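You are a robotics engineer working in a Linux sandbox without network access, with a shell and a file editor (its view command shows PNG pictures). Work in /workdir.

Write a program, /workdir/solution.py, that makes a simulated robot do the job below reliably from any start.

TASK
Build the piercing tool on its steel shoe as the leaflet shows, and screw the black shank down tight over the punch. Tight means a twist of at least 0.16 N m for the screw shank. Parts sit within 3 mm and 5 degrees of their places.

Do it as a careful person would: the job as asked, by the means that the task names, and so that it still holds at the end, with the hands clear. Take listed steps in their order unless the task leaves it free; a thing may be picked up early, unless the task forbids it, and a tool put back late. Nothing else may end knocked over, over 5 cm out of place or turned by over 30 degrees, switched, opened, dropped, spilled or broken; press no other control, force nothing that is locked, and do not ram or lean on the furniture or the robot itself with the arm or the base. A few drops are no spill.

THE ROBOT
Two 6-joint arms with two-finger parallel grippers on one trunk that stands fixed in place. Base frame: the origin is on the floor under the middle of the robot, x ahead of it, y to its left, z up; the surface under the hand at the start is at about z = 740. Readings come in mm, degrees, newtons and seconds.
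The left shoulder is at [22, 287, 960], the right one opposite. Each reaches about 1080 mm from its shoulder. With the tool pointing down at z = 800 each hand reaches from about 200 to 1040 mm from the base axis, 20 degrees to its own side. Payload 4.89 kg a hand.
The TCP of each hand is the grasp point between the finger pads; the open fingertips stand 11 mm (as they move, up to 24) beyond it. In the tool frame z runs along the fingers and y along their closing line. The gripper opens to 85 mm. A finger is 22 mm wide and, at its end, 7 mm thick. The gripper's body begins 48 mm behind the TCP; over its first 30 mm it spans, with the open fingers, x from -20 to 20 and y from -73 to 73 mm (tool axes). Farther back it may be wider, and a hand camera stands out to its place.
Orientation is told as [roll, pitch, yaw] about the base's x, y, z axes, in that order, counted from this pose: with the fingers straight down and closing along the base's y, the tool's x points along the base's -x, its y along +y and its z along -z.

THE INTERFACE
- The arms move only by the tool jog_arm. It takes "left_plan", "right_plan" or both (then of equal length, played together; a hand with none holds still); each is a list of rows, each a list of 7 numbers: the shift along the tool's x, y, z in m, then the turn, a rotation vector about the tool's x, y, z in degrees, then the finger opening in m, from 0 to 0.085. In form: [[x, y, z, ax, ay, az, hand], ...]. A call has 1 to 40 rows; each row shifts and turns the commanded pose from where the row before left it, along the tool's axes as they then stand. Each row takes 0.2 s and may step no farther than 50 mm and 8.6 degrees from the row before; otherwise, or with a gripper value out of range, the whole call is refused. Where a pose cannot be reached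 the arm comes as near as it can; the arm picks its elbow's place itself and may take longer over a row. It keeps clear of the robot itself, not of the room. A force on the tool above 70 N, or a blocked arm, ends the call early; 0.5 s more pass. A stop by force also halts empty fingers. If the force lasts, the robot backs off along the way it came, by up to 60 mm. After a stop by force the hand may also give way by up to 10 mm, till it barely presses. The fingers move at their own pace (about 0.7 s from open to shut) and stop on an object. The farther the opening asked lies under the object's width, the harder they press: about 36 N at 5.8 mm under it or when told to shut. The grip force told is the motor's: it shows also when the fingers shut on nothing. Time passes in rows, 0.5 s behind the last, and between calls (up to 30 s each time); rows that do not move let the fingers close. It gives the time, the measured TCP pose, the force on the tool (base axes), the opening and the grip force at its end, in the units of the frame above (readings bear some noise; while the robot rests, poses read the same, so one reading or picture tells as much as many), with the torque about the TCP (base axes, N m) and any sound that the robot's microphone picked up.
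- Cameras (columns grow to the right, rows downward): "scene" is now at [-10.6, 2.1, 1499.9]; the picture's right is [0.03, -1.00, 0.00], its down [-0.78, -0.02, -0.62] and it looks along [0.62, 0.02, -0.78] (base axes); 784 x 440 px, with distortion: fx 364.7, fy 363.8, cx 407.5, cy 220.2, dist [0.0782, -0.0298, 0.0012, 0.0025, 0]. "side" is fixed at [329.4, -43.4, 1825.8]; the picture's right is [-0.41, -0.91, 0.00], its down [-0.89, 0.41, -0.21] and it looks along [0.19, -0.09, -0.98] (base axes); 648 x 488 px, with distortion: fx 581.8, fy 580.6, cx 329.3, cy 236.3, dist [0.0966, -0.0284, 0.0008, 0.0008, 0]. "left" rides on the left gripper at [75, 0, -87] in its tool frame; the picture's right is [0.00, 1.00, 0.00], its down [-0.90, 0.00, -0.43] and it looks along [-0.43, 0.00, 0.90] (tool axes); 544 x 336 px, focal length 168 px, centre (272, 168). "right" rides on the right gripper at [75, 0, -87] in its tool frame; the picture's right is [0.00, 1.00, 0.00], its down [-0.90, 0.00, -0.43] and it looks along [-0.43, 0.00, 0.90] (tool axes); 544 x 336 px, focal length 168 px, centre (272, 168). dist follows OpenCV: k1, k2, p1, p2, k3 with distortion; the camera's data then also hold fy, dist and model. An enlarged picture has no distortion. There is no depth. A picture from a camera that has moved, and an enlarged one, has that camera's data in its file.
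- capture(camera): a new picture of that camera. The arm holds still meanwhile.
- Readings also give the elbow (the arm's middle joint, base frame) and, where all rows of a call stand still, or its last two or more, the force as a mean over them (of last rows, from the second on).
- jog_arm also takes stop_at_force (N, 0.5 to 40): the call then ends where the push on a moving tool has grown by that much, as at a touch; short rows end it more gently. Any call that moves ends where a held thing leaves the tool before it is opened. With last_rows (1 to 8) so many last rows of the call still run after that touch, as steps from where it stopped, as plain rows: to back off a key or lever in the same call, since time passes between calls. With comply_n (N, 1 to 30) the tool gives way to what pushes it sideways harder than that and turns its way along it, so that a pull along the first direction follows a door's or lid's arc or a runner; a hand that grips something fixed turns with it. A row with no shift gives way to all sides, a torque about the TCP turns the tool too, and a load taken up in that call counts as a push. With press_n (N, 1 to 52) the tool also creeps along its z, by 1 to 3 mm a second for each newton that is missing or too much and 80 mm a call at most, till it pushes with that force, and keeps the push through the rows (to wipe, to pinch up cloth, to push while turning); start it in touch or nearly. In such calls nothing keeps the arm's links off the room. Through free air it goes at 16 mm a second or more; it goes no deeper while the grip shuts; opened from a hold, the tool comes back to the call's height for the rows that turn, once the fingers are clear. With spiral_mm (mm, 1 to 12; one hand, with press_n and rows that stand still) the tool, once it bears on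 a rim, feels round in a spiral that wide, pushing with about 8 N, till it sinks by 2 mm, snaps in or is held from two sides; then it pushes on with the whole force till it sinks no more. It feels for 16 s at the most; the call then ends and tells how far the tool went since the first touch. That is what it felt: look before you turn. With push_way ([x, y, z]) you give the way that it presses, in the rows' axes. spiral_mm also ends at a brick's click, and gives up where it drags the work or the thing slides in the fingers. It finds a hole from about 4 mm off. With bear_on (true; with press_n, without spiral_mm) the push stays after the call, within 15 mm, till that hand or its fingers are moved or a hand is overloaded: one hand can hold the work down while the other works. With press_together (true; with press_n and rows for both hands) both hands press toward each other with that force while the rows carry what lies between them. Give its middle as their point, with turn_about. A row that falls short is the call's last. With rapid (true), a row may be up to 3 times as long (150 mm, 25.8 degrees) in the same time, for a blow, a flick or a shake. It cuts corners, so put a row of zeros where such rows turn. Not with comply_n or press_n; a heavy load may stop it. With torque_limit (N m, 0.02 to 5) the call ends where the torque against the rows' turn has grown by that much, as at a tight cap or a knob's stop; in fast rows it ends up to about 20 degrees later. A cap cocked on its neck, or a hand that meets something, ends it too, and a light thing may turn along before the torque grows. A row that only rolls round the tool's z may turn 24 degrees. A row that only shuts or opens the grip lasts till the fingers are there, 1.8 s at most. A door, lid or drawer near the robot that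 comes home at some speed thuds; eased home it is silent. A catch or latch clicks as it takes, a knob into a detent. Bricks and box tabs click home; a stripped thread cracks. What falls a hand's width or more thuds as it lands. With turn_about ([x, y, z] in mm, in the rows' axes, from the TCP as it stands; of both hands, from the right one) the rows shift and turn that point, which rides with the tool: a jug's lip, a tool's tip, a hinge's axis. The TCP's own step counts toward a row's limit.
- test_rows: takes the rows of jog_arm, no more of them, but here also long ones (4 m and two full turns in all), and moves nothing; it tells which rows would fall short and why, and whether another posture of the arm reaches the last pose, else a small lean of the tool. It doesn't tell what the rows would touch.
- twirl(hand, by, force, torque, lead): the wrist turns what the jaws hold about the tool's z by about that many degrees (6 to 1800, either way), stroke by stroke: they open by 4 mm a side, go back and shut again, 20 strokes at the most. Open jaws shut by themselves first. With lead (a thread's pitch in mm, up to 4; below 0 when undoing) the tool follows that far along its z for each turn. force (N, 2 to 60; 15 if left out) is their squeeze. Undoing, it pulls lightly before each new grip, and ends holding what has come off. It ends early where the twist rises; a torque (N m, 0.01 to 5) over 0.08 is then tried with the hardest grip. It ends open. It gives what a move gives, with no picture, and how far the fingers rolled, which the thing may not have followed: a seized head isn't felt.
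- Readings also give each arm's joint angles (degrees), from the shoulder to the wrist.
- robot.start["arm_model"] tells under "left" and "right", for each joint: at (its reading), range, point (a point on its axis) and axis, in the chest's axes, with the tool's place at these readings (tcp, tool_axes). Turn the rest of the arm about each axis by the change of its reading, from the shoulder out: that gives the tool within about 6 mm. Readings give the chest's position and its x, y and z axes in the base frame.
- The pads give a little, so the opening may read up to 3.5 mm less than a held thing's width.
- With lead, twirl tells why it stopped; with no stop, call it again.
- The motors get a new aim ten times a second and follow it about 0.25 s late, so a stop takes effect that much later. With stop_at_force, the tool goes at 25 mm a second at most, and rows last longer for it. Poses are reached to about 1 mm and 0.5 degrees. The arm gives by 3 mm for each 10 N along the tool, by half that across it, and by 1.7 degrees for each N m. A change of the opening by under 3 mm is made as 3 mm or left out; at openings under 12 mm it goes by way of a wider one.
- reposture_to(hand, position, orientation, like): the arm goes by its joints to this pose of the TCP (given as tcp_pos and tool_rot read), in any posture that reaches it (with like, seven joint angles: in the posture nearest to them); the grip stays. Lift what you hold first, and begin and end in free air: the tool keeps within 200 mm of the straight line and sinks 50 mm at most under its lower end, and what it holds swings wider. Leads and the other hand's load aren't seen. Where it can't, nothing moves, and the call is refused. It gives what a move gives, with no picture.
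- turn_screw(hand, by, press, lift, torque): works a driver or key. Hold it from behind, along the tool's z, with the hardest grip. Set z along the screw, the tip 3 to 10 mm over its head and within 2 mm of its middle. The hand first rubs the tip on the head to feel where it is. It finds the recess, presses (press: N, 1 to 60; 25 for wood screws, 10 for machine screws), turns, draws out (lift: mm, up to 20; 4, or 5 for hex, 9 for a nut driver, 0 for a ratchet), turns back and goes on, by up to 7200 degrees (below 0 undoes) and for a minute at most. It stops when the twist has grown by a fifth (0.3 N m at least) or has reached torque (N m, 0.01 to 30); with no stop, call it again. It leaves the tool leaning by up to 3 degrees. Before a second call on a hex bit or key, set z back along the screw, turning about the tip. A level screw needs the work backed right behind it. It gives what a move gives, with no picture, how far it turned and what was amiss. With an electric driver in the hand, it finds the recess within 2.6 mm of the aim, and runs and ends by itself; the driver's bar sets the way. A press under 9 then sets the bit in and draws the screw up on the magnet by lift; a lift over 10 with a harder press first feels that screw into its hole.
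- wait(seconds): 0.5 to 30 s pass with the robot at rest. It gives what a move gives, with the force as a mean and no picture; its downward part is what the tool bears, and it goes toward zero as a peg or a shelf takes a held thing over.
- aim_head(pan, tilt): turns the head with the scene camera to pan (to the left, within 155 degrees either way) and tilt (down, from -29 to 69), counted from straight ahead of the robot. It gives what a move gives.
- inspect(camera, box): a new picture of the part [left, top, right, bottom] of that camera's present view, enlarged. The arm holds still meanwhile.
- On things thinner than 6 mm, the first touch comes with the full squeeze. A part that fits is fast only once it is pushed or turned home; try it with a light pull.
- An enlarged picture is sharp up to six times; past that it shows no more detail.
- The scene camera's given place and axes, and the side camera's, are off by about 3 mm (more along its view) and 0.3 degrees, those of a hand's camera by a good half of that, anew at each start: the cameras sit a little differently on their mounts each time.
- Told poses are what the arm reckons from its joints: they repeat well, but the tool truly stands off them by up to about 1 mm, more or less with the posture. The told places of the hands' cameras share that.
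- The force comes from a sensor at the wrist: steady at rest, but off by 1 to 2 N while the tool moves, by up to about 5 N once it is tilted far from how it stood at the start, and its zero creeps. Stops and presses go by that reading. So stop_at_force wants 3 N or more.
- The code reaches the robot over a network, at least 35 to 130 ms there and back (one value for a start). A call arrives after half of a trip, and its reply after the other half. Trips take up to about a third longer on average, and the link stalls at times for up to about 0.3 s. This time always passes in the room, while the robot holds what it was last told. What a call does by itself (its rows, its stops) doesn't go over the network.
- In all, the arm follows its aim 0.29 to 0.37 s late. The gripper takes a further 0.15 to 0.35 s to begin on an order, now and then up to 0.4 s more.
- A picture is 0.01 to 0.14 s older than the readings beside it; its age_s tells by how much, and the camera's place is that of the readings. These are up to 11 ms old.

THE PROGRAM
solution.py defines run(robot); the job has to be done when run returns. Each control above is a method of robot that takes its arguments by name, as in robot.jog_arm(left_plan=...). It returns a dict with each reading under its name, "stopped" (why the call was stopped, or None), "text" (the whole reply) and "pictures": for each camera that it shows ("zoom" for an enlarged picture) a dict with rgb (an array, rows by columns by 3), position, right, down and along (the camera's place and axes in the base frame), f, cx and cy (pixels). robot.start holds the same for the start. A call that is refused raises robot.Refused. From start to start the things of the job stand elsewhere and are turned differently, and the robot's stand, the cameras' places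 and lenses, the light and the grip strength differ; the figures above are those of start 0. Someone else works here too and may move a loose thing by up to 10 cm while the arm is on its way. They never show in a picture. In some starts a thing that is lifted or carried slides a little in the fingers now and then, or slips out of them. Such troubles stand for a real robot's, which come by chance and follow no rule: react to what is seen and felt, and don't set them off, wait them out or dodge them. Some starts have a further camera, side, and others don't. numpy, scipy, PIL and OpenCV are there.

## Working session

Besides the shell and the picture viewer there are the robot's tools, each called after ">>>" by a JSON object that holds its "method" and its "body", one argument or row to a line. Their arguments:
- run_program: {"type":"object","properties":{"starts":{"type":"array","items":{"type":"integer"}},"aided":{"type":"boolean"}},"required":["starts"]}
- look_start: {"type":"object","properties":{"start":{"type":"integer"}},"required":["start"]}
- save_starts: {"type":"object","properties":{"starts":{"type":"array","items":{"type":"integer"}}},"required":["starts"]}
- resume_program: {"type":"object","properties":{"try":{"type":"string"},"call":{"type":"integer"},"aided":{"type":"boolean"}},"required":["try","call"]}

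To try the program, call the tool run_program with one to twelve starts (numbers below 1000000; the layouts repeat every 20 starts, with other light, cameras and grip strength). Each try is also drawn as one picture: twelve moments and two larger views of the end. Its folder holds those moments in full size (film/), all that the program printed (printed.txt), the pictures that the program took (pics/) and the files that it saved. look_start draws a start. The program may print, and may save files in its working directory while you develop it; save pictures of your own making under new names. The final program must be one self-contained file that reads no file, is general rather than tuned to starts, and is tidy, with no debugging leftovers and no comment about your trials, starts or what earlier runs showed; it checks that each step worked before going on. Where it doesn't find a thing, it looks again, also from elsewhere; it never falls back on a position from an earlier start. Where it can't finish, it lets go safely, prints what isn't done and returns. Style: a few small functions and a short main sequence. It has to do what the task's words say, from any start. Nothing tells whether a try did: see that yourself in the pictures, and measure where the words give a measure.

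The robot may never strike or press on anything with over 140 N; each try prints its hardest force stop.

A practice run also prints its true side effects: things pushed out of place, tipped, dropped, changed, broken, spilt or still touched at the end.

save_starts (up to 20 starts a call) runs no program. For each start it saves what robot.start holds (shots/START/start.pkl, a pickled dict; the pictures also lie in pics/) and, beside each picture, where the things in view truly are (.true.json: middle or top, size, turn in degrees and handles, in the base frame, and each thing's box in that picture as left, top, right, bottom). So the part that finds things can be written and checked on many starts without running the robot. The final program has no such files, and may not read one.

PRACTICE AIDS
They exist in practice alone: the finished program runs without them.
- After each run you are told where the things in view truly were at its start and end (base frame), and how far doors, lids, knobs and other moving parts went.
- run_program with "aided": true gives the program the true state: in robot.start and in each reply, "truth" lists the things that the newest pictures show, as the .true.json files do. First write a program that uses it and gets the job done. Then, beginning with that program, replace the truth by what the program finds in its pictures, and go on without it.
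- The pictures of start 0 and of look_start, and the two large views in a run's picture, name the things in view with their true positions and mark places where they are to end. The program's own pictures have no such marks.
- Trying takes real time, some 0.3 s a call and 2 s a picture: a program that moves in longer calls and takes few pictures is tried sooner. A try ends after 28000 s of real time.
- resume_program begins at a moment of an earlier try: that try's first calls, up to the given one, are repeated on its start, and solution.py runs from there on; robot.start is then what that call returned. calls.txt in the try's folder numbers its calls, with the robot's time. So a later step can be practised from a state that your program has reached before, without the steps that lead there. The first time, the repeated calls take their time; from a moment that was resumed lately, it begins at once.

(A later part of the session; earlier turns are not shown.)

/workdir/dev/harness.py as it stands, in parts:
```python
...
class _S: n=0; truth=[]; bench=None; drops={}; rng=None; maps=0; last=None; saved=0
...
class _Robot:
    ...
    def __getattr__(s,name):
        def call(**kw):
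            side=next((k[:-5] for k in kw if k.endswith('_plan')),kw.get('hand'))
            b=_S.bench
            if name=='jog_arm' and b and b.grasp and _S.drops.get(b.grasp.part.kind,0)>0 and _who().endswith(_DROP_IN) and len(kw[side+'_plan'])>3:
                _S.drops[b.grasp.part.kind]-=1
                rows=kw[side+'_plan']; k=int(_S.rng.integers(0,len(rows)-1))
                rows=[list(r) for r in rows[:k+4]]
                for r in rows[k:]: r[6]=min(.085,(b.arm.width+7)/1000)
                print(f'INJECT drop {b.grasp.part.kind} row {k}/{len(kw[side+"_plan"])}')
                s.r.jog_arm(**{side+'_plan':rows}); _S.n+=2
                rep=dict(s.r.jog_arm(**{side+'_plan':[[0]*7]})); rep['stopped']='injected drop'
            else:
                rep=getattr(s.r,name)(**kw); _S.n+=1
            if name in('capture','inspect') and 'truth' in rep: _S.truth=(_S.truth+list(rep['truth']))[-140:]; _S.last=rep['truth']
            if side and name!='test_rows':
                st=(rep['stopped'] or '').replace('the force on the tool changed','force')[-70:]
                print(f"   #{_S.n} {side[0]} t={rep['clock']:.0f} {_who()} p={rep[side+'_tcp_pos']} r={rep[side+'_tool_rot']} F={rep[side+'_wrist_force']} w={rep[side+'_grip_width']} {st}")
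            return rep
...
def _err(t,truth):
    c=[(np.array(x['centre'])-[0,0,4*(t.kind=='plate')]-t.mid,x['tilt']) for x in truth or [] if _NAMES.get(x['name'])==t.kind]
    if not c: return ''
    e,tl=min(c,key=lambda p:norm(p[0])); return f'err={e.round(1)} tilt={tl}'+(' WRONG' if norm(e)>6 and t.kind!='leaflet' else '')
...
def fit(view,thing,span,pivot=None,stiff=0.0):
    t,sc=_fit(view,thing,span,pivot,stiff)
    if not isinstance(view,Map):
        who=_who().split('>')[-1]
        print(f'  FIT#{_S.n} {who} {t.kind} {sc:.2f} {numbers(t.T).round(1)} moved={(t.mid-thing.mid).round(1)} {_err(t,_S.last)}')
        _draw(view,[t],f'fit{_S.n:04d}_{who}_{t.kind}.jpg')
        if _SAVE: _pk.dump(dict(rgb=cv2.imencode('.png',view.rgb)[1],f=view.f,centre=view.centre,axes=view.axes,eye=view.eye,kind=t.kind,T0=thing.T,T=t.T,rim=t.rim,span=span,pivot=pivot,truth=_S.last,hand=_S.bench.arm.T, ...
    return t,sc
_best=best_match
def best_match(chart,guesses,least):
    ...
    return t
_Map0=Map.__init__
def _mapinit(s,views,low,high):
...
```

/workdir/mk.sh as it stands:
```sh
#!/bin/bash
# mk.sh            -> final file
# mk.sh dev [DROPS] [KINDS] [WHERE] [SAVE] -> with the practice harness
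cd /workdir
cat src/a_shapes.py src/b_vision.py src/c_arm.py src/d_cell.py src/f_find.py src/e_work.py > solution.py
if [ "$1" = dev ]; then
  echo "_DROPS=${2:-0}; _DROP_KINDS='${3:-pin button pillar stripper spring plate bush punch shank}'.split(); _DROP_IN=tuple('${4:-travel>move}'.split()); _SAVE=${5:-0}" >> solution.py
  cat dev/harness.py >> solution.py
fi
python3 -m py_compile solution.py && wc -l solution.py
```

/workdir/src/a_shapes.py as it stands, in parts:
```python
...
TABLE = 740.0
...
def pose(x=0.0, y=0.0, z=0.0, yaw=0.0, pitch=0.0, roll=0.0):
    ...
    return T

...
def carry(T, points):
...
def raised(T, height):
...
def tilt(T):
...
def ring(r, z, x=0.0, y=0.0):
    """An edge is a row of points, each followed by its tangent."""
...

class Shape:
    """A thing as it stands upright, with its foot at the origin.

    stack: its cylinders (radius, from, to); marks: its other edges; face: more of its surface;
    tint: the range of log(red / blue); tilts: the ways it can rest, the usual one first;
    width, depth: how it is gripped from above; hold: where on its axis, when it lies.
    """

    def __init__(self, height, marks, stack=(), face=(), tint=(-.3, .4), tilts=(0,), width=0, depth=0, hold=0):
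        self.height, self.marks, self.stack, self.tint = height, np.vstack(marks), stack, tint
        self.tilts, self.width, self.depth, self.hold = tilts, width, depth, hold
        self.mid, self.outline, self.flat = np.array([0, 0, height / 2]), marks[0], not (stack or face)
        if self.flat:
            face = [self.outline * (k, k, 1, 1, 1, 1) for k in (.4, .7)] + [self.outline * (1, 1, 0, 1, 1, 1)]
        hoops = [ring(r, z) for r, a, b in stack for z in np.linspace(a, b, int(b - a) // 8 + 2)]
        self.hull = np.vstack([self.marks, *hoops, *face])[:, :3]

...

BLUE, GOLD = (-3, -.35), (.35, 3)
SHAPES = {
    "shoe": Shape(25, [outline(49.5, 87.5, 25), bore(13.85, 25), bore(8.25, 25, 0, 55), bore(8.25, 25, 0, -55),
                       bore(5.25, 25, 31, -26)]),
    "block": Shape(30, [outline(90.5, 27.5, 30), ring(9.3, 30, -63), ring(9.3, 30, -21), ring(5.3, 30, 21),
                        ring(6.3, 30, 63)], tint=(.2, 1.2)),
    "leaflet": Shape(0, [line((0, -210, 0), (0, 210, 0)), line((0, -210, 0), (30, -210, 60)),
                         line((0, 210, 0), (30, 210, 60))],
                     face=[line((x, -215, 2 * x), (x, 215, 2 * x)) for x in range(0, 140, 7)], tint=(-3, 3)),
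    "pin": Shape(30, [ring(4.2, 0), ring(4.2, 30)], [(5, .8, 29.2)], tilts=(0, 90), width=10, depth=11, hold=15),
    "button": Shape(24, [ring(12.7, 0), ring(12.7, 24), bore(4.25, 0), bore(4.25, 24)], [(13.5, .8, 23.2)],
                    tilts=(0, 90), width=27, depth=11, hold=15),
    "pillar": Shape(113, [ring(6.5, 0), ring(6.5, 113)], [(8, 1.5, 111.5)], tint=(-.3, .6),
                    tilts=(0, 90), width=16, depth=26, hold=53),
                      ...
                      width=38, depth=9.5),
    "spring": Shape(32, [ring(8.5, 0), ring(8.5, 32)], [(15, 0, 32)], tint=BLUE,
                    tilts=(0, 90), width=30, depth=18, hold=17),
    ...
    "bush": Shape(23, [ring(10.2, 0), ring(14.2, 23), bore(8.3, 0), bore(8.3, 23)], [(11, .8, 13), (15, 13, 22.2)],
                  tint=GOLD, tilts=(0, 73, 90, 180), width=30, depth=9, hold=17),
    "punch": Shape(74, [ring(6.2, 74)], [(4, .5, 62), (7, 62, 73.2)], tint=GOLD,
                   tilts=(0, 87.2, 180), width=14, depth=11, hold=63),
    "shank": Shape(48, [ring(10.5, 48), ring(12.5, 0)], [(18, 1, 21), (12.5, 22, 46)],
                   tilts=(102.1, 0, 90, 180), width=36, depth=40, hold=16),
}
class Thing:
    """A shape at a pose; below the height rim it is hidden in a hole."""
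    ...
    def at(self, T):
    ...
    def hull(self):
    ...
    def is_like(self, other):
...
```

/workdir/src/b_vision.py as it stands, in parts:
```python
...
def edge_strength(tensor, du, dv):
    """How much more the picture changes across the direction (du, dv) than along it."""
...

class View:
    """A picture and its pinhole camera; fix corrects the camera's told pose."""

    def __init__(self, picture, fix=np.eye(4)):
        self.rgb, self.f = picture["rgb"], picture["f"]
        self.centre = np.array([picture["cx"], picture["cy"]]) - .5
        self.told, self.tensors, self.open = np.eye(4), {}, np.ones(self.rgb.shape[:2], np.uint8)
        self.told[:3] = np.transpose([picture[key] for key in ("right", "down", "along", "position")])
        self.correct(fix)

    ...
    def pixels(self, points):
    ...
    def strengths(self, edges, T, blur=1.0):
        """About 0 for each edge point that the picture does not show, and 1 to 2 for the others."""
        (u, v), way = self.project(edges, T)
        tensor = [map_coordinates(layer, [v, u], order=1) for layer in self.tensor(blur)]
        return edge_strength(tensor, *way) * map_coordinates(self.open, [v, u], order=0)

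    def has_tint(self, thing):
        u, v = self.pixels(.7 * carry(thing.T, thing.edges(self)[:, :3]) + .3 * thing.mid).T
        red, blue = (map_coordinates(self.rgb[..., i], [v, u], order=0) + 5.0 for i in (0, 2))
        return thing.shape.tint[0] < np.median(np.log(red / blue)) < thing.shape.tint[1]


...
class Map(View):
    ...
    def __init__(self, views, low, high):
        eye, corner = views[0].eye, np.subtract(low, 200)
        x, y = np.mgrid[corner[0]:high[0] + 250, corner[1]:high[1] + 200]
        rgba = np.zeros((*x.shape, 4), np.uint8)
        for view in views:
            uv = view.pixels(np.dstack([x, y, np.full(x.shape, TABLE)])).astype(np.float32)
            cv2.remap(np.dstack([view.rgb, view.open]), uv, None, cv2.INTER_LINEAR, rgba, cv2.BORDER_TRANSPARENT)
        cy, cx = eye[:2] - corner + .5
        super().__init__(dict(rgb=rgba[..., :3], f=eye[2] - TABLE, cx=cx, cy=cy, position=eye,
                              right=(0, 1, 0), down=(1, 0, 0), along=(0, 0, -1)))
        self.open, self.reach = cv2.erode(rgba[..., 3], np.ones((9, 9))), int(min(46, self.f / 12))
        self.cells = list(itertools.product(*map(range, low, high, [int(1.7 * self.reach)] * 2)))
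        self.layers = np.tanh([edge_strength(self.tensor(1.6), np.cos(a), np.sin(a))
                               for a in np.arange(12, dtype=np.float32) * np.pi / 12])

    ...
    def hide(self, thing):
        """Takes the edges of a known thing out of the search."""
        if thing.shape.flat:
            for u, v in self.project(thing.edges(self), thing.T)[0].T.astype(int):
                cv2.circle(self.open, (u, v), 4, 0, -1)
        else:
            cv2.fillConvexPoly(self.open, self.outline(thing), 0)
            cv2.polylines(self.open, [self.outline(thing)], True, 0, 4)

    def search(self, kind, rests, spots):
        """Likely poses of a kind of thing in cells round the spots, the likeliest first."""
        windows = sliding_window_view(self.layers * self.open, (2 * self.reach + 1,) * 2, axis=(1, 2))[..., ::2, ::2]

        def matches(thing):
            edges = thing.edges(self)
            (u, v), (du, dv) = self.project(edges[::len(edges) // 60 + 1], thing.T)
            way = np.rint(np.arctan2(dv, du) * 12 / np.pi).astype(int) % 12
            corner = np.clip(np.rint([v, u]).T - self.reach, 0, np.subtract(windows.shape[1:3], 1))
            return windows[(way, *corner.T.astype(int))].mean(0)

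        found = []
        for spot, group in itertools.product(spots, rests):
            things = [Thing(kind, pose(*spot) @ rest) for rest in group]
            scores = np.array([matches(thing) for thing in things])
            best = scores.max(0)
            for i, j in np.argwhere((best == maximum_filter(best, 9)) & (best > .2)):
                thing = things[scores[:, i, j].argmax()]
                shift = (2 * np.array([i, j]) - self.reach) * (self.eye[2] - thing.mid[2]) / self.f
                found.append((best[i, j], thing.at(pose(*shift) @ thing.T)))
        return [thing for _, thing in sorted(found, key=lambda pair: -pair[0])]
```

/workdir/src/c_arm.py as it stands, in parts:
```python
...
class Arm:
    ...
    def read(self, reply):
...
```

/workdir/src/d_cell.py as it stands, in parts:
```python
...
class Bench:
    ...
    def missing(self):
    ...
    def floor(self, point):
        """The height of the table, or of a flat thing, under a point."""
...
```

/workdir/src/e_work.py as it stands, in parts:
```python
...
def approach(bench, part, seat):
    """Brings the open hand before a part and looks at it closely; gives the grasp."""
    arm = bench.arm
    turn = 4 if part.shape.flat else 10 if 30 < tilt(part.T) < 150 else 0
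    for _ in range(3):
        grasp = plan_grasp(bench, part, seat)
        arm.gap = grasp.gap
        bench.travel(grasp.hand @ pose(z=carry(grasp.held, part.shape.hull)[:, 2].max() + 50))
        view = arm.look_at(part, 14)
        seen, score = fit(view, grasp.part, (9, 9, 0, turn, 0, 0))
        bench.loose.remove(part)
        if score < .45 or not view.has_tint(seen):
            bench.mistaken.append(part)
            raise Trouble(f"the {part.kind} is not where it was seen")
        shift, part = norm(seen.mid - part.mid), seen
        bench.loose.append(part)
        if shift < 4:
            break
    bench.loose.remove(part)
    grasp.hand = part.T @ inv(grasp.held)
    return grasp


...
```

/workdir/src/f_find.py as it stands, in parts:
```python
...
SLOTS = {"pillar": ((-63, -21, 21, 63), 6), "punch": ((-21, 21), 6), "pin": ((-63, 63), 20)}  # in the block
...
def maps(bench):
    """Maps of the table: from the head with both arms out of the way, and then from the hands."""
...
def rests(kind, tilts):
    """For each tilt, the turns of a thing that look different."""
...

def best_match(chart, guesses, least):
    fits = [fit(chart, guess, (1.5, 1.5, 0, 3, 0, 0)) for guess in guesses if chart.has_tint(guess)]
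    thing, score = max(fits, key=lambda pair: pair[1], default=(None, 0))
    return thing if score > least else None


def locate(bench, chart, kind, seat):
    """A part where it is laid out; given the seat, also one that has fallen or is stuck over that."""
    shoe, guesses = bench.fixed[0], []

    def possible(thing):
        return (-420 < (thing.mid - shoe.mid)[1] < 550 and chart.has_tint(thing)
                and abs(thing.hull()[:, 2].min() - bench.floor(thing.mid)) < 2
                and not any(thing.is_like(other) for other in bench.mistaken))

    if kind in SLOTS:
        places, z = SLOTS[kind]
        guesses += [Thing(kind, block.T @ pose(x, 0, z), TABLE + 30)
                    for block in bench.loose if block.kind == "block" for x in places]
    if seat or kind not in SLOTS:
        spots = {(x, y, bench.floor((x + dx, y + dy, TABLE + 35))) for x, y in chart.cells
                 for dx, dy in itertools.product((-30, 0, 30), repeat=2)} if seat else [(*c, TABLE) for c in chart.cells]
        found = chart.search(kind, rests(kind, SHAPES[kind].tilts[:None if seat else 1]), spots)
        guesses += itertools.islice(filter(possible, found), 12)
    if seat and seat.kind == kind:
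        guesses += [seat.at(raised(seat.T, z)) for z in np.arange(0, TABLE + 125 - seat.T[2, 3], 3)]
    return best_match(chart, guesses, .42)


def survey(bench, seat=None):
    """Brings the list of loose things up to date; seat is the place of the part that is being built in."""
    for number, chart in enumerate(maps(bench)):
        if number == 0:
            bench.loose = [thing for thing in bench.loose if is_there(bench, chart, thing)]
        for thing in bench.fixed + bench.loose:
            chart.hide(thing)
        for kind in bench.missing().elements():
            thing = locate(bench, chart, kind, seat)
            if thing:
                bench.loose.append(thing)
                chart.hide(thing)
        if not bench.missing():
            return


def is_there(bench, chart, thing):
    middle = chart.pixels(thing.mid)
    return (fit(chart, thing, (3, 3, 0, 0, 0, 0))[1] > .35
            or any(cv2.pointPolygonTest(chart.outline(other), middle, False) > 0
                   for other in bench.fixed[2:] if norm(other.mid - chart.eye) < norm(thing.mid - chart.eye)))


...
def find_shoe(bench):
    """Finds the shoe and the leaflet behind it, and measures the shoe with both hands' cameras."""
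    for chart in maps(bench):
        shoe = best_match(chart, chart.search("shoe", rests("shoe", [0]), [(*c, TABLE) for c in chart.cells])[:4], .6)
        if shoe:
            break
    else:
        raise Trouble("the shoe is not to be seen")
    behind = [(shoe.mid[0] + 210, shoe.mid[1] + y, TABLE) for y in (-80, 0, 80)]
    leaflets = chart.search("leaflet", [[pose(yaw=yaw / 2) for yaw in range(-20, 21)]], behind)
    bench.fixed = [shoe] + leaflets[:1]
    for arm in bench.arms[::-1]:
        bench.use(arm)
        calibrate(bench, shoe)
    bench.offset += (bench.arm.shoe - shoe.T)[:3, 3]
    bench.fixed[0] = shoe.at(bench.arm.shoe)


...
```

View /tmp/m.png

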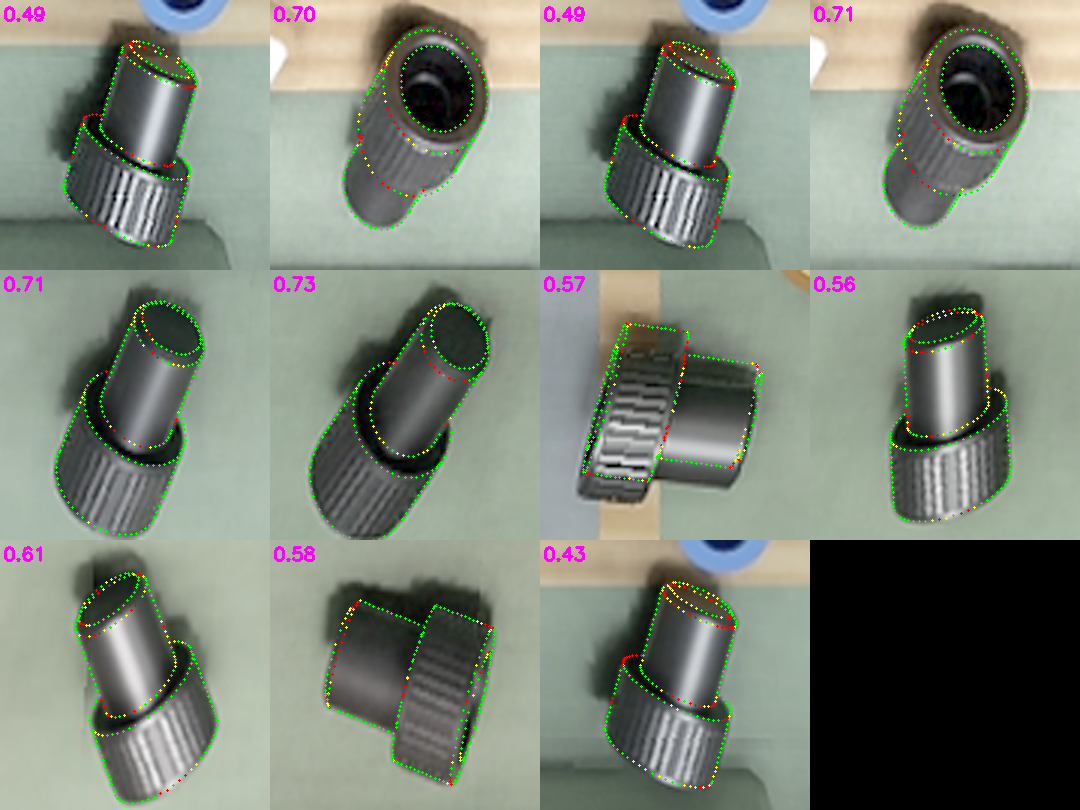

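```bash
cd /workdir && python3 - <<'EOF'
def sub(p,*pairs):
    s=open(p).read()
    for a,b in pairs:
        assert s.count(a)==1,(p,a,s.count(a))
        s=s.replace(a,b)
    open(p,'w').write(s)
open('/workdir/dev/sub.py','w').write('''def sub(p,*pairs):
    p='/workdir/'+p; s=open(p).read()
    for a,b in pairs:
        assert s.count(a)==1,(p,a,s.count(a))
        s=s.replace(a,b)
    open(p,'w').write(s)
''')
sub('src/a_shapes.py',
('''face=(), tint=(-.3, .4), tilts=(0,), width=0, depth=0, hold=0):
        self.height, self.marks, self.stack, self.tint = height, np.vstack(marks), stack, tint
''','''face=(), colour=STEEL, tilts=(0,), width=0, depth=0, hold=0):
        self.height, self.marks, self.stack, self.colour = height, np.vstack(marks), stack, colour
'''),
('''    tint: the range of log(red / blue); tilts: the ways it can rest, the usual one first;
    width, depth: how it is gripped from above; hold: where on its axis, when it lies.
''','''    tilts: the ways it can rest, the usual one first; width, depth: how it is gripped from
    above; hold: where on its axis it is gripped when it lies.
'''),
('''BLUE, GOLD = (-3, -.35), (.35, 3)
''',''),
('''class Shape:''','''# least and most log(red / blue), and most log(brightness / that of the surroundings)
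STEEL, BLACK, BLUE, GOLD, ANY = (-.3, .65, 9), (-.35, .45, -.3), (-9, -.4, 9), (.45, 9, .1), (-9, 9, 9)


class Shape:'''),
("ring(6.3, 30, 63)], tint=(.2, 1.2)),","ring(6.3, 30, 63)], colour=ANY),"),
("range(0, 140, 7)], tint=(-3, 3)),","range(0, 140, 7)], colour=ANY),"),
("[(5, .8, 29.2)], tilts=(0, 90), width=10","[(5, .8, 29.2)], colour=BLACK,\n                 tilts=(0, 90), width=10"),
("[(8, 1.5, 111.5)], tint=(-.3, .6),","[(8, 1.5, 111.5)],"),
("tint=BLUE","colour=BLUE"),("                  tint=GOLD","                  colour=GOLD"),("73.2)], tint=GOLD","73.2)], colour=GOLD"),
("(12.5, 22, 46)],\n","(12.5, 22, 46)], colour=BLACK,\n"))
sub('src/b_vision.py',
("self.told, self.tensors, self.open = np.eye(4), {}, np.ones(self.rgb.shape[:2], np.uint8)","self.told, self.tensors = np.eye(4), {}"),
("return edge_strength(tensor, *way) * map_coordinates(self.open, [v, u], order=0)","return edge_strength(tensor, *way)"),
('''    def has_tint(self, thing):
        u, v = self.pixels(.7 * carry(thing.T, thing.edges(self)[:, :3]) + .3 * thing.mid).T
        red, blue = (map_coordinates(self.rgb[..., i], [v, u], order=0) + 5.0 for i in (0, 2))
        return thing.shape.tint[0] < np.median(np.log(red / blue)) < thing.shape.tint[1]
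''','''    def has_colour(self, thing):
        uv = self.pixels(carry(thing.T, thing.edges(self)[:, :3]))
        inside, outside = (np.log(np.median(sample(self.rgb, k * uv + (1 - k) * uv.mean(0)), 0) + 5) for k in (.6, 1.7))
        bluest, reddest, lightest = thing.shape.colour
        return bluest < inside[0] - inside[2] < reddest and (inside - outside).mean() < lightest
'''),
('''class View:''','''def sample(image, uv):
    u, v = np.rint(uv).astype(int).clip(0, np.subtract(image.shape[1::-1], 1)).T
    return image[v, u]


class View:'''),
("np.dstack([view.rgb, view.open])","cv2.cvtColor(view.rgb, cv2.COLOR_RGB2RGBA)"),
("self.open, self.reach = cv2.erode(rgba[..., 3], np.ones((9, 9))), int(min(46, self.f / 12))","self.open, self.reach = cv2.erode(rgba[..., 3] // 255, np.ones((9, 9))), int(min(46, self.f / 12))"),
("cv2.circle(self.open, (u, v), 4, 0, -1)","cv2.circle(self.open, (u, v), 3, 0, -1)"),
('''    def search(self''','''    def own_score(self, thing):
        """The share of a thing's edges that show, but for those that known things account for."""
        edges = thing.edges(self)
        own = sample(self.open, self.pixels(carry(thing.T, edges[:, :3])))
        return np.tanh(self.strengths(edges, thing.T)) @ own / max(own.sum(), .8 * len(own))

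    def search(self'''))
s=open('src/f_find.py').read()
i,j=s.index('def best_match'),s.index('def is_there')
s=s[:i]+'''def locate(bench, chart, kind, seat):
    """Fits for a part as it is laid out; given a seat, also for one that has fallen or is stuck over that."""
    shape, expected, found = SHAPES[kind], [], []

    def is_possible(thing):
        return (-420 < (thing.mid - bench.fixed[0].mid)[1] < 550 and chart.has_colour(thing)
                and not any(thing.is_like(other) for other in bench.fixed + bench.loose + bench.mistaken))

    if kind in SLOTS:
        places, z = SLOTS[kind]
        expected += [Thing(kind, block.T @ pose(x, 0, z), TABLE + 30)
                     for block in bench.loose if block.kind == "block" for x in places]
    if seat and seat.kind == kind:
        expected += [seat.at(raised(seat.T, z)) for z in np.arange(0, TABLE + 125 - seat.T[2, 3], 3)]
    if seat or kind not in SLOTS:
        near = list(itertools.product((-30, 0, 30), repeat=2))
        spots = {(x, y, bench.floor((x + dx, y + dy, TABLE + 35)) if seat else TABLE)
                 for x, y in chart.cells for dx, dy in near}
        found = (thing for thing in chart.search(kind, rests(kind, shape.tilts[:None if seat else 1]), spots)
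                 if abs(thing.hull()[:, 2].min() - bench.floor(thing.mid)) < 2 and is_possible(thing))
    found = [fit(chart, thing, (1.5, 1.5, 0, 3, 0, 0))[0] for thing in itertools.islice(found, 12)]
    fits = [fit(chart, thing, (3, 3, 0, 0, 0, 0)) for thing in expected] + [(t, chart.own_score(t)) for t in found]
    return sorted((pair for pair in fits if is_possible(pair[0])), key=lambda pair: -pair[1])


def survey(bench, seat=None):
    """Brings the list of loose things up to date; seat is the place of the part that is being built in."""
    for least in (.42, .3):
        for number, chart in enumerate(maps(bench)):
            if number == 0:
                bench.loose = [thing for thing in bench.loose if is_there(bench, chart, thing)]
            for thing in bench.fixed + bench.loose:
                chart.hide(thing)
            for kind in bench.missing().elements():
                for thing, score in locate(bench, chart, kind, seat)[:1]:
                    if score > least:
                        bench.loose.append(thing)
                        chart.hide(thing)
            if not bench.missing():
                return


'''+s[j:]
s=s.replace('''        shoe = best_match(chart, chart.search("shoe", rests("shoe", [0]), [(*c, TABLE) for c in chart.cells])[:4], .6)
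        if shoe:
            break
''','''        found = chart.search("shoe", rests("shoe", [0]), [(*cell, TABLE) for cell in chart.cells])
        shoe, score = fit(chart, found[0], (1.5, 1.5, 0, 3, 0, 0)) if found else (None, 0)
        if score > .55:
            break
''')
open('src/f_find.py','w').write(s)
sub('src/e_work.py',("if score < .45 or not view.has_tint(seen):","if score < .38 or not view.has_colour(seen):"))
s=open('dev/harness.py').read()
i,j=s.index('_best=best_match'),s.index('_Map0=Map')
s=s[:i]+'''_locate=locate
def locate(bench,chart,kind,seat):
    got=_locate(bench,chart,kind,seat); out=[]
    for x,sc in got:
        if not any(x.is_like(o) for o,_ in out): out.append((x,sc))
    print('  MATCH',kind,' | '.join(f'{sc:.2f} {x.mid.round().astype(int)} {tilt(x.T):.0f}' for x,sc in out[:4]),_err(out[0][0],_S.truth) if out and out[0][1]>.3 else 'NONE')
    return got
'''+s[j:]
s=s.replace("st=(rep['stopped'] or '').replace('the force on the tool changed','force')[-70:]","st=(rep['stopped'] or '').replace('the force on the tool changed','force').replace('stopped in row ','STOP')[:70]")
open('dev/harness.py','w').write(s)
EOF
./mk.sh dev 0 "" "" 1
```

```text
988 solution.py
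```

>>> {"method": "run_program", "body": {
  "starts": [23,25],
  "aided": true
}}

```text
start 23: the program ran to its end; ended at 446 s after 278 calls; force stops 0; side effects: none; picture: runs/013_start23/film.png
truly, at the start (base frame, mm): die button middle [616.0, 431.0, 752.0], turned -77.0 degrees; stop pin middle [683.0, 141.0, 775.0], turned -97.0 degrees; stripper plate middle [539.0, 257.0, 746.0], turned 111.0 degrees; guide pillar middle [698.0, 266.0, 802.0], turned -97.0 degrees; die spring middle [436.0, 143.0, 756.0], turned -166.0 degrees; guide bush middle [411.0, 16.0, 751.0], turned -101.0 degrees; guide pillar middle [693.0, 224.0, 802.0], turned -97.0 degrees; die spring middle [401.0, 276.0, 756.0], turned 113.0 degrees; guide bush middle [769.0, -216.0, 751.0], turned -75.0 degrees; punch plate middle [623.0, -188.0, 751.0], turned -144.0 degrees; piercing punch middle [688.0, 183.0, 783.0], turned -97.0 degrees; screw shank middle [494.0, 132.0, 757.0], turned 159.0 degrees; die shoe middle [585.0, 75.0, 753.0], turned -90.0 degrees; barrel nut middle [625.0, -385.0, 768.0], turned -90.0 degrees; stripper spring middle [535.0, -395.0, 752.0], turned -90.0 degrees; leaflet middle [900.0, 16.0, 873.0], turned -90.0 degrees
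truly, at the end (base frame, mm): die button middle [585.0, 75.0, 767.0], turned -74.0 degrees; stop pin middle [616.0, 49.0, 766.0], turned -151.0 degrees; stripper plate middle [585.0, 76.0, 785.0], turned -90.0 degrees; guide pillar middle [585.0, 130.0, 802.0], turned -89.0 degrees; die spring middle [585.0, 20.0, 807.0], turned -166.0 degrees; guide bush middle [585.0, 20.0, 836.0], turned -99.0 degrees; guide pillar middle [585.0, 20.0, 801.0], turned -136.0 degrees; die spring middle [585.0, 130.0, 807.0], turned 115.0 degrees; guide bush middle [585.0, 130.0, 835.0], turned -79.0 degrees; punch plate middle [585.0, 75.0, 834.0], turned -90.0 degrees; piercing punch middle [585.0, 75.0, 820.0], turned -91.0 degrees; screw shank middle [494.0, 132.0, 757.0], turned 159.0 degrees; pin block middle [515.0, 810.0, 753.0], turned -90.0 degrees; flanged casing middle [415.0, 980.0, 757.0], turned -90.0 degrees; leaflet middle [714.0, 980.0, 873.0], turned -90.0 degrees
ble: the shank is out of reach
   #271 r t=433 recover>recover>move p=[500.6, -449.4, 1219.8] r=[0.1, 0.0, -0.1] F=[0.0, 0.2, 0.2] w=42.0 
===== shank #271
the shank is out of reach
TROUBLE <run_path>.Trouble: the shank is out of reach
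   #272 r t=435 recover>recover>move p=[500.5, -449.5, 1259.9] r=[0.1, 0.0, -0.1] F=[0.0, 0.6, 0.2] w=42.0 
===== shank #272
the shank is out of reach
TROUBLE <run_path>.Trouble: the shank is out of reach
   #273 r t=437 recover>recover>move p=[500.3, -449.3, 1299.9] r=[0.1, 0.0, -0.1] F=[0.0, 0.1, -0.2] w=42.0 
===== shank #273
the shank is out of reach
TROUBLE <run_path>.Trouble: the shank is out of reach
   #274 r t=439 recover>recover>move p=[500.1, -449.2, 1339.5] r=[0.1, 0.0, -0.1] F=[-0.2, 0.3, -0.3] w=42.0 
===== shank #274
the shank is out of reach
TROUBLE <run_path>.Trouble: the shank is out of reach
   #275 r t=441 recover>recover>move p=[500.3, -449.4, 1379.5] r=[0.1, 0.0, -0.1] F=[-0.1, 0.5, -0.1] w=42.0 
===== shank #275
the shank is out of reach
TROUBLE <run_path>.Trouble: the shank is out of reach
   #276 r t=443 recover>recover>move p=[500.3, -449.4, 1420.4] r=[0.1, 0.0, -0.1] F=[0.3, 0.1, 0.1] w=42.0 
===== shank #276
the shank is out of reach
TROUBLE <run_path>.Trouble: the shank is out of reach
   #277 r t=445 recover>recover>move p=[500.6, -449.2, 1460.1] r=[0.1, 0.0, -0.1] F=[0.0, -0.4, -0.2] w=42.0 
   #278 r t=446 use>move p=[500.4, -449.1, 1470.2] r=[0.0, -0.2, -0.1] F=[0.5, -0.2, -0.2] w=42.0 
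not done: shank
END 278
........................................................................................................................................................................................................................................................................................................................................................................................................................................................................................................................................................................................................................................................................................................................................................................................................................................................................................................................................................................................................................................

start 25: the program ran to its end; ended at 719 s after 372 calls; force stops 0; side effects: none; picture: runs/013_start25/film.png
truly, at the start (base frame, mm): die button middle [660.0, 107.0, 752.0], turned 40.0 degrees; stop pin middle [890.0, 65.0, 775.0], turned -79.0 degrees; stripper plate middle [491.0, -89.0, 746.0], turned -146.0 degrees; guide pillar middle [867.0, 189.0, 802.0], turned -79.0 degrees; die spring middle [609.0, -7.0, 756.0], turned -33.0 degrees; guide bush middle [858.0, -111.0, 751.0], turned -79.0 degrees; guide pillar middle [875.0, 148.0, 802.0], turned -79.0 degrees; die spring middle [724.0, 139.0, 756.0], turned -18.0 degrees; guide bush middle [745.0, -265.0, 751.0], turned 44.0 degrees; punch plate middle [584.0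, -257.0, 751.0], turned 61.0 degrees; piercing punch middle [882.0, 107.0, 783.0], turned -79.0 degrees; screw shank middle [626.0, -143.0, 757.0], turned -27.0 degrees; die shoe middle [735.0, -125.0, 753.0], turned -90.0 degrees
truly, at the end (base frame, mm): die button middle [735.0, -125.0, 767.0], turned 40.0 degrees; stop pin middle [766.0, -151.0, 766.0], turned -61.0 degrees; stripper plate middle [735.0, -125.0, 785.0], turned -89.0 degrees; guide pillar middle [735.0, -70.0, 802.0], turned -73.0 degrees; die spring middle [736.0, -180.0, 807.0], turned -30.0 degrees; guide bush middle [735.0, -70.0, 835.0], turned -118.0 degrees; guide pillar middle [735.0, -180.0, 802.0], turned -74.0 degrees; die spring middle [735.0, -70.0, 807.0], turned -20.0 degrees; guide bush middle [736.0, -180.0, 835.0], turned 93.0 degrees; punch plate middle [735.0, -125.0, 834.0], turned 90.0 degrees; piercing punch middle [735.0, -125.0, 820.0], turned -101.0 degrees; screw shank middle [735.0, -125.0, 861.0], turned -85.0 degrees; flanged casing middle [565.0, 780.0, 757.0], turned -90.0 degrees; clamp ring middle [565.0, 655.0, 748.0], turned -70.0 degrees; scrap tray middle [680.0, -995.0, 754.0], turned -90.0 degrees; core pin middle [665.0, 589.0, 779.0], turned -90.0 degrees
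0.0, 0.0, 0.0] F=[-0.4, -0.3, 0.2] w=36.0 
   #359 r t=610 build_in>build_in>pick>move p=[528.5, -151.2, 801.1] r=[0.0, 0.1, 0.0] F=[-0.2, -0.2, -2.3] w=36.0 
   #361 r t=614 build_in>build_in>insert>bring>travel>move p=[733.6, -124.5, 913.7] r=[-0.1, -0.1, 0.0] F=[-0.7, -0.1, -2.0] w=36.0 
  FIT#363 bring shank 0.38 [ 734.2 -124.5  883.4   90.    -0.    -0.1] moved=[-0.   0.   1.1] err=[-0.1  0.5 -0.4] tilt=0
   #364 r t=617 build_in>build_in>insert>bring>move p=[734.7, -125.5, 892.3] r=[-0.1, -0.1, 0.0] F=[-0.2, -0.2, -1.3] w=36.0 
   #365 r t=620 build_in>build_in>insert>lower>move p=[734.6, -125.5, 874.5] r=[-0.1, -0.2, 0.0] F=[-0.8, -0.2, 0.7] w=36.0 STOP12 (right hand): force by as much as was asked; the commanded pose
   #366 r t=687 build_in>build_in>tighten p=[735.2, -125.6, 868.1] r=[-0.5, -0.2, -140.4] F=[-0.7, -0.2, 0.1] w=54.4 
   #367 r t=711 build_in>build_in>tighten p=[735.1, -125.7, 868.3] r=[0.3, -0.3, 56.8] F=[-0.3, -0.2, -0.4] w=54.4 the twist at the wrist rose to the torque asked for
   #368 r t=712 build_in>build_in>release>fingers p=[735.1, -125.7, 868.3] r=[0.3, -0.3, 56.8] F=[-0.5, -0.2, -0.2] w=66.2 
   #369 r t=714 build_in>build_in>release>move p=[735.0, -125.6, 926.7] r=[0.3, -0.3, 56.8] F=[-0.3, -0.2, -0.2] w=66.2 
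  FIT#371 is_seated shank 0.70 [ 735.  -126.3  837.6   89.9    0.     0. ] moved=[ 0.2 -0.8  0.6] err=[ 0.   1.3 -0.6] tilt=0
   #372 r t=719 use>move p=[447.0, -849.9, 1078.7] r=[0.0, -0.1, -30.2] F=[-0.8, -0.3, 0.3] w=66.2 
END 372
........................................................................................................................................................................................................................................................................................................................................................................................................................................................................................................................................................................................................................................................................................................................................................................................................................................................................................................................................................................................................................................
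```

```bash
cd /workdir && grep -A22 -m1 "===== shank" runs/013_start23/printed.txt | cut -c1-200; grep -E "MATCH|MAP|SURVEY" runs/013_start2[35]/printed.txt | cut -d: -f2- | cut -c1-170; grep -v "^   #" runs/013_start25/printed.txt | grep -E "FIT|TROUBLE" | cut -c1-150 | tail -22
```

```text
===== shank #265
   #266 l t=422 build_in>build_in>use>move p=[449.1, 849.9, 1080.5] r=[0.0, -0.3, 30.1] F=[-0.4, 0.4, 0.4] w=25.5 
   #267 r t=425 build_in>build_in>use>move p=[500.3, -449.2, 1060.0] r=[0.1, 0.0, -0.1] F=[0.0, -0.3, 0.1] w=42.0 
the shank is out of reach
TROUBLE <run_path>.Trouble: the shank is out of reach
   #268 r t=427 recover>recover>move p=[500.0, -449.2, 1100.2] r=[0.1, 0.0, -0.1] F=[-0.1, 0.5, -0.1] w=42.0 
===== shank #268
the shank is out of reach
TROUBLE <run_path>.Trouble: the shank is out of reach
   #269 r t=429 recover>recover>move p=[500.2, -449.3, 1140.1] r=[0.1, 0.0, -0.1] F=[-0.2, 0.1, 0.2] w=42.0 
===== shank #269
the shank is out of reach
TROUBLE <run_path>.Trouble: the shank is out of reach
   #270 r t=431 recover>recover>move p=[500.0, -449.2, 1180.2] r=[0.1, 0.0, -0.1] F=[-0.1, -0.1, -0.5] w=42.0 
===== shank #270
the shank is out of reach
TROUBLE <run_path>.Trouble: the shank is out of reach
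   #271 r t=433 recover>recover>move p=[500.6, -449.4, 1219.8] r=[0.1, 0.0, -0.1] F=[0.0, 0.2, 0.2] w=42.0 
===== shank #271
the shank is out of reach
TROUBLE <run_path>.Trouble: the shank is out of reach
   #272 r t=435 recover>recover>move p=[500.5, -449.5, 1259.9] r=[0.1, 0.0, -0.1] F=[0.0, 0.6, 0.2] w=42.0 
===== shank #272
 MAP#11 (280, -560) (960, 600) missing {'block': 1, 'plate': 1, 'stripper': 1, 'shank': 1, 'spring': 2, 'bush': 2, 'button': 1, 'pillar': 2, 'punch': 1, 'pin': 1}
 MAP#42 (280, -560) (960, 600) missing {'block': 1, 'plate': 1, 'stripper': 1, 'shank': 1, 'spring': 2, 'bush': 2, 'button': 1, 'pillar': 2, 'punch': 1, 'pin': 1}
  MATCH block 0.67 [690 204 755] 0 | 0.33 [687 183 755] 0 | 0.33 [685 162 755] 0 | 0.31 [688 188 755] 0 
  MATCH plate 0.84 [ 624 -189  747] 0 | 0.42 [538 256 747] 0 | 0.28 [438 144 747] 0 | 0.27 [ 573 -214  747] 0 err=[-0.8  1.4  0. ] tilt=0
  MATCH stripper 0.87 [538 258 746] 0 | 0.37 [420  70 746] 0 | 0.34 [416 339 746] 0 | 0.34 [422 -40 746] 0 err=[ 1.1 -0.6  0. ] tilt=0
  MATCH shank 0.47 [ 922 -209  757] 102 | 0.46 [ 894 -242  757] 102 | 0.42 [ 914 -242  757] 102 | 0.41 [ 924 -242  757] 102 err=[-428.3  341.2    0. ] tilt=102 WRONG
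  MATCH spring 0.92 [399 276 756] 0 | 0.90 [434 143 756] 0 | 0.35 [379 261 756] 0 | 0.33 [317 433 756] 0 err=[2.3 0.1 0. ] tilt=0
  MATCH spring 0.90 [434 143 756] 0 | 0.33 [317 433 756] 0 | 0.32 [308 423 756] 0 | 0.25 [344 467 756] 0 err=[1.9 0.  0. ] tilt=0
  MATCH bush 0.81 [410  15 752] 0 | 0.78 [ 771 -217  752] 0 | 0.52 [404  14 752] 0 | 0.36 [596 420 752] 0 err=[ 1.1  1.1 -0.5] tilt=0
  MATCH bush 0.78 [ 771 -217  752] 0 | 0.51 [393  10 752] 0 | 0.36 [596 420 752] 0 | 0.28 [ 748 -217  752] 0 err=[-2.1  1.3 -0.5] tilt=0
  MATCH button 0.84 [614 432 752] 0 | 0.37 [511 127 752] 0 | 0.32 [594 418 752] 0 | 0.31 [728 258 752] 0 err=[ 1.7 -1.2  0. ] tilt=0
  MATCH pillar 0.54 [698 268 802] 0 | 0.51 [693 226 802] 0 | 0.17 [685 186 802] 0 | 0.03 [685 139 802] 0 err=[ 0.3 -1.6 -0.5] tilt=0
  MATCH pillar 0.51 [693 226 802] 0 | 0.17 [685 186 802] 0 | 0.03 [685 139 802] 0 err=[ 0.1 -1.9 -0.5] tilt=0
  MATCH punch 0.71 [688 183 783] 0 err=[ 0.  -0.4  0. ] tilt=0
  MATCH pin 0.73 [682 141 775] 0 err=[ 0.7 -0.2  0. ] tilt=0
 SURVEY took 30 s; missing {}
 MAP#11 (280, -560) (960, 600) missing {'block': 1, 'plate': 1, 'stripper': 1, 'shank': 1, 'spring': 2, 'bush': 2, 'button': 1, 'pillar': 2, 'punch': 1, 'pin': 1}
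 MAP#41 (280, -560) (960, 600) missing {'block': 1, 'plate': 1, 'stripper': 1, 'shank': 1, 'spring': 2, 'bush': 2, 'button': 1, 'pillar': 2, 'punch': 1, 'pin': 1}
  MATCH block 0.64 [875 127 755] 0 | 0.40 [883  86 755] 0 | 0.37 [878 108 755] 0 | 0.32 [871 147 755] 0 
  MATCH plate 0.84 [ 585 -257  747] 0 | 0.48 [486 -90 747] 0 | 0.37 [ 604 -207  747] 0 | 0.35 [ 553 -302  747] 0 err=[-0.8  0.1  0. ] tilt=0
  MATCH stripper 0.86 [492 -91 746] 0 | 0.40 [636  46 746] 0 | 0.37 [692 121 746] 0 | 0.33 [632 -63 746] 0 err=[-1.3  1.5  0. ] tilt=0
  MATCH shank 0.65 [ 627 -144  757] 102 | 0.39 [660 107 757] 102 | 0.38 [302 254 757] 102 | 0.35 [311 254 757] 102 err=[-0.8  0.8  0. ] tilt=102
  MATCH spring 0.92 [722 138 756] 0 | 0.91 [609  -8 756] 0 | 0.68 [717 137 756] 0 | 0.32 [693 132 756] 0 err=[2.  1.1 0. ] tilt=0
  MATCH spring 0.91 [609  -8 756] 0 err=[0.2 1.4 0. ] tilt=0
  MATCH bush 0.81 [ 744 -264  752] 0 | 0.81 [ 856 -110  752] 0 | 0.34 [ 829 -109  752] 0 | 0.30 [ 721 -261  752] 0 err=[ 0.9 -1.3 -0.5] tilt=0
  MATCH bush 0.81 [ 856 -110  752] 0 | 0.34 [ 829 -109  752] 0 | 0.24 [ 594 -138  752] 0 | 0.21 [ 721 -261  752] 0 err=[ 2.4 -1.5 -0.5] tilt=0
  MATCH button 0.85 [659 105 752] 0 | 0.39 [636 101 752] 0 | 0.32 [935 182 752] 0 | 0.26 [308 328 752] 0 err=[1.4 1.6 0. ] tilt=0
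  MATCH pillar 0.72 [862 188 802] 0 | 0.59 [870 147 802] 0 | 0.12 [877 102 802] 0 | 0.05 [883  62 802] 0 err=[ 4.6  0.9 -0.5] tilt=0
  MATCH pillar 0.59 [870 147 802] 0 | 0.12 [877 102 802] 0 | 0.05 [883  62 802] 0 err=[ 4.6  0.8 -0.5] tilt=0
  MATCH punch 0.72 [879 106 783] 0 err=[3.1 0.7 0. ] tilt=0
  MATCH pin 0.78 [886  65 775] 0 err=[ 4.2 -0.4  0. ] tilt=0
 SURVEY took 35 s; missing {}
 MAP#187 (280, -560) (960, 600) missing {'spring': 1}
  MATCH spring 0.92 [718 133 756] 0 | 0.59 [750 140 755] 90 | 0.55 [714 133 755] 90 | 0.55 [714 133 755] 90 err=[1.8 1.7 0. ] tilt=0
 SURVEY took 8 s; missing {}
 MAP#332 (280, -560) (960, 600) missing {'shank': 1}
  MATCH shank 0.51 [ 516 -144  757] 102 | 0.48 [300 334 758] 90 | 0.47 [310 346 758] 90 | 0.45 [314 351 758] 90 err=[0.5 1.  0. ] tilt=102
 SURVEY took 12 s; missing {}
  FIT#208 is_seated spring 0.66 [734.  -69.4 790.8  -0.1   0.    0. ] moved=[ 0.4  0.3 -0.2] err=[ 1.  -0.6  0.2] tilt=0
  FIT#215 approach plate 0.87 [ 584.3 -258.3  740.  -118.5    0.     0. ] moved=[-0.5 -1.2  0. ] err=[-0.3  1.3  0. ] tilt=0
  FIT#223 bring plate 0.76 [ 735.  -125.4  884.1  -89.9    0.2    0.2] moved=[ 0.  -0.  -0.1] err=[ 0.   0.4 -0.1] tilt=1
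  FIT#229 is_seated plate 0.74 [ 734.8 -125.7  823.2  -90.1    0.     0. ] moved=[ 0.  -0.3  0.2] err=[ 0.2  0.7 -0.2] tilt=0
  FIT#234 approach bush 0.80 [ 744.5 -265.8  740.    -0.1    0.     0. ] moved=[ 0.3 -2.1  0. ] err=[ 0.5  0.8 -0.5] tilt=0
  FIT#242 bring bush 0.32 [ 733.9 -180.2  881.7   44.8   -0.2   -0.4] moved=[ 0.1 -0.  -0.9] err=[-0.9  0.1  0.8] tilt=0
  FIT#248 is_seated bush 0.70 [ 734.2 -180.8  824.1   44.9    0.     0. ] moved=[-0.4 -0.4  0.1] err=[-0.2  0.8 -0.6] tilt=0
  FIT#253 approach bush 0.81 [ 857.3 -111.4  740.    -3.5    0.     0. ] moved=[ 1.7 -1.9  0. ] err=[ 0.7  0.4 -0.5] tilt=0
  FIT#261 bring bush 0.48 [735.1 -70.4 883.8 -45.    0.3  -0.2] moved=[-0.  -0.   0.2] err=[ 0.8  0.5 -0.3] tilt=0
  FIT#267 is_seated bush 0.72 [734.7 -71.  824.  -45.1   0.    0. ] moved=[-0.2 -0.6 -0. ] err=[ 0.3  1.  -0.5] tilt=0
  FIT#274 approach punch 0.75 [881.2 106.9 746.  -79.    0.    0. ] moved=[2.4 0.6 0. ] err=[0.8 0.1 0. ] tilt=0
  FIT#282 bring punch 0.71 [ 734.5 -125.1  870.8 -104.9   -0.2    0.3] moved=[ 0.1 -0.1  0.3] err=[ 0.7 -0.1  0.2] tilt=1
  FIT#289 is_seated punch 0.85 [ 733.9 -124.7  783.3 -105.1    0.     0. ] moved=[ 0.3 -0.1  0.3] err=[ 1.1 -0.3 -0.3] tilt=0
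  FIT#295 approach shank 0.56 [ 604.9 -133.5  762.   152.4   77.9  180. ] moved=[-1.1 -0.6  0. ] err=[0.3 1.4 0. ] tilt=102
  FIT#303 bring shank 0.50 [ 560.2 -126.5  790.6   88.9   78.2  179. ] moved=[-0.   0.   0.4] err=[-0.1 -0.  -0.7] tilt=102
  FIT#311 approach shank 0.71 [ 562.9 -128.1  761.9   88.    78.1  180. ] moved=[ 2.1 -1.6  0. ] err=[-0.1  1.6  0. ] tilt=102
TROUBLE <run_path>.Trouble: the arm was stopped on its way
  FIT#337 approach shank 0.77 [ 536.8 -153.7  762.   -27.3   77.9  180. ] moved=[-0.6  1.1  0. ] err=[ 1.1 -0.   0. ] tilt=102
  FIT#345 bring shank 0.66 [ 530.1 -149.2  767.7   89.7   -2.9   -0.4] moved=[ 0.  -0.2 -0.3] err=[ 0.   0.5 -0.6] tilt=0
  FIT#355 approach shank 0.67 [ 529.4 -151.   740.    90.    -0.1    0. ] moved=[-0.6 -1.1  0. ] err=[ 0.6  1.1 -0. ] tilt=0
  FIT#363 bring shank 0.38 [ 734.2 -124.5  883.4   90.    -0.    -0.1] moved=[-0.   0.   1.1] err=[-0.1  0.5 -0.4] tilt=0
  FIT#371 is_seated shank 0.70 [ 735.  -126.3  837.6   89.9    0.     0. ] moved=[ 0.2 -0.8  0.6] err=[ 0.   1.3 -0.6] tilt=0
```

```bash
cd /workdir && grep -B8 -A2 "TROUBLE" runs/013_start25/printed.txt | cut -c1-210
```

```text
===== spring #168
   #171 r t=302 build_in>build_in>pick>approach>travel>move p=[720.4, 138.0, 823.3] r=[0.1, -0.2, 45.0] F=[-0.1, -0.4, 0.6] w=45.4 
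  FIT#173 approach spring 0.83 [724.1 138.7 740.    0.    0.    0. ] moved=[2.1 0.8 0. ] err=[-0.1  0.3  0. ] tilt=0
   #174 r t=304 build_in>build_in>pick>move p=[725.1, 138.6, 800.7] r=[0.1, -0.2, 45.0] F=[-0.2, -0.1, 0.6] w=45.4 
   #175 r t=306 build_in>build_in>pick>move p=[724.4, 138.5, 777.6] r=[-0.2, 0.2, 45.0] F=[0.0, -0.1, 0.7] w=45.4 
   #176 r t=308 build_in>build_in>pick>fingers p=[724.4, 138.5, 777.6] r=[-0.2, 0.2, 45.0] F=[0.0, -0.6, 0.9] w=29.9 
   #177 r t=310 build_in>build_in>pick>move p=[724.5, 138.6, 808.0] r=[-0.2, 0.2, 45.0] F=[-0.2, 0.1, -0.1] w=0.0 STOP5 (right hand): the held thing left the tool; the commanded pose i
the spring has slipped out of the fingers
TROUBLE <run_path>.Trouble: the spring has slipped out of the fingers
   #178 r t=311 recover>recover>move p=[724.6, 138.7, 848.3] r=[-0.2, 0.2, 45.0] F=[-0.2, 0.3, -0.2] w=0.0 
===== spring #178
--
   #309 r t=525 build_in>build_in>pick>approach>travel>move p=[559.4, -190.2, 816.4] r=[-0.4, -40.1, 90.3] F=[0.5, -1.8, 1.5] w=50.4 
  FIT#311 approach shank 0.71 [ 562.9 -128.1  761.9   88.    78.1  180. ] moved=[ 2.1 -1.6  0. ] err=[-0.1  1.6  0. ] tilt=102
   #312 r t=527 build_in>build_in>pick>move p=[561.3, -177.6, 799.8] r=[0.4, -39.5, 87.7] F=[1.3, -2.1, 1.0] w=50.4 
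   #313 r t=530 build_in>build_in>pick>move p=[562.3, -152.1, 768.4] r=[-0.1, -39.9, 88.0] F=[1.1, -2.0, 1.3] w=50.4 
   #314 r t=532 build_in>build_in>pick>fingers p=[562.4, -152.1, 768.5] r=[-0.1, -39.9, 88.0] F=[1.1, -2.3, 1.2] w=36.0 
   #315 r t=533 build_in>build_in>pick>move p=[562.2, -152.0, 799.0] r=[-0.1, -39.9, 88.0] F=[1.2, -1.6, -1.6] w=36.0 
   #317 r t=538 build_in>build_in>set_down>bring>travel>move p=[561.1, -158.9, 797.9] r=[0.3, 30.2, -33.5] F=[0.1, -2.0, 0.0] w=6.1 STOP22 (right hand): the held thing left the tool; the commanded pose 
the arm was stopped on its way
TROUBLE <run_path>.Trouble: the arm was stopped on its way
   #319 r t=542 recover>recover>set_down>bring>travel>move p=[559.5, -161.2, 790.3] r=[-0.2, 62.0, -90.2] F=[1.0, -2.4, 1.7] w=0.0 
the shank has slipped out of the fingers
```

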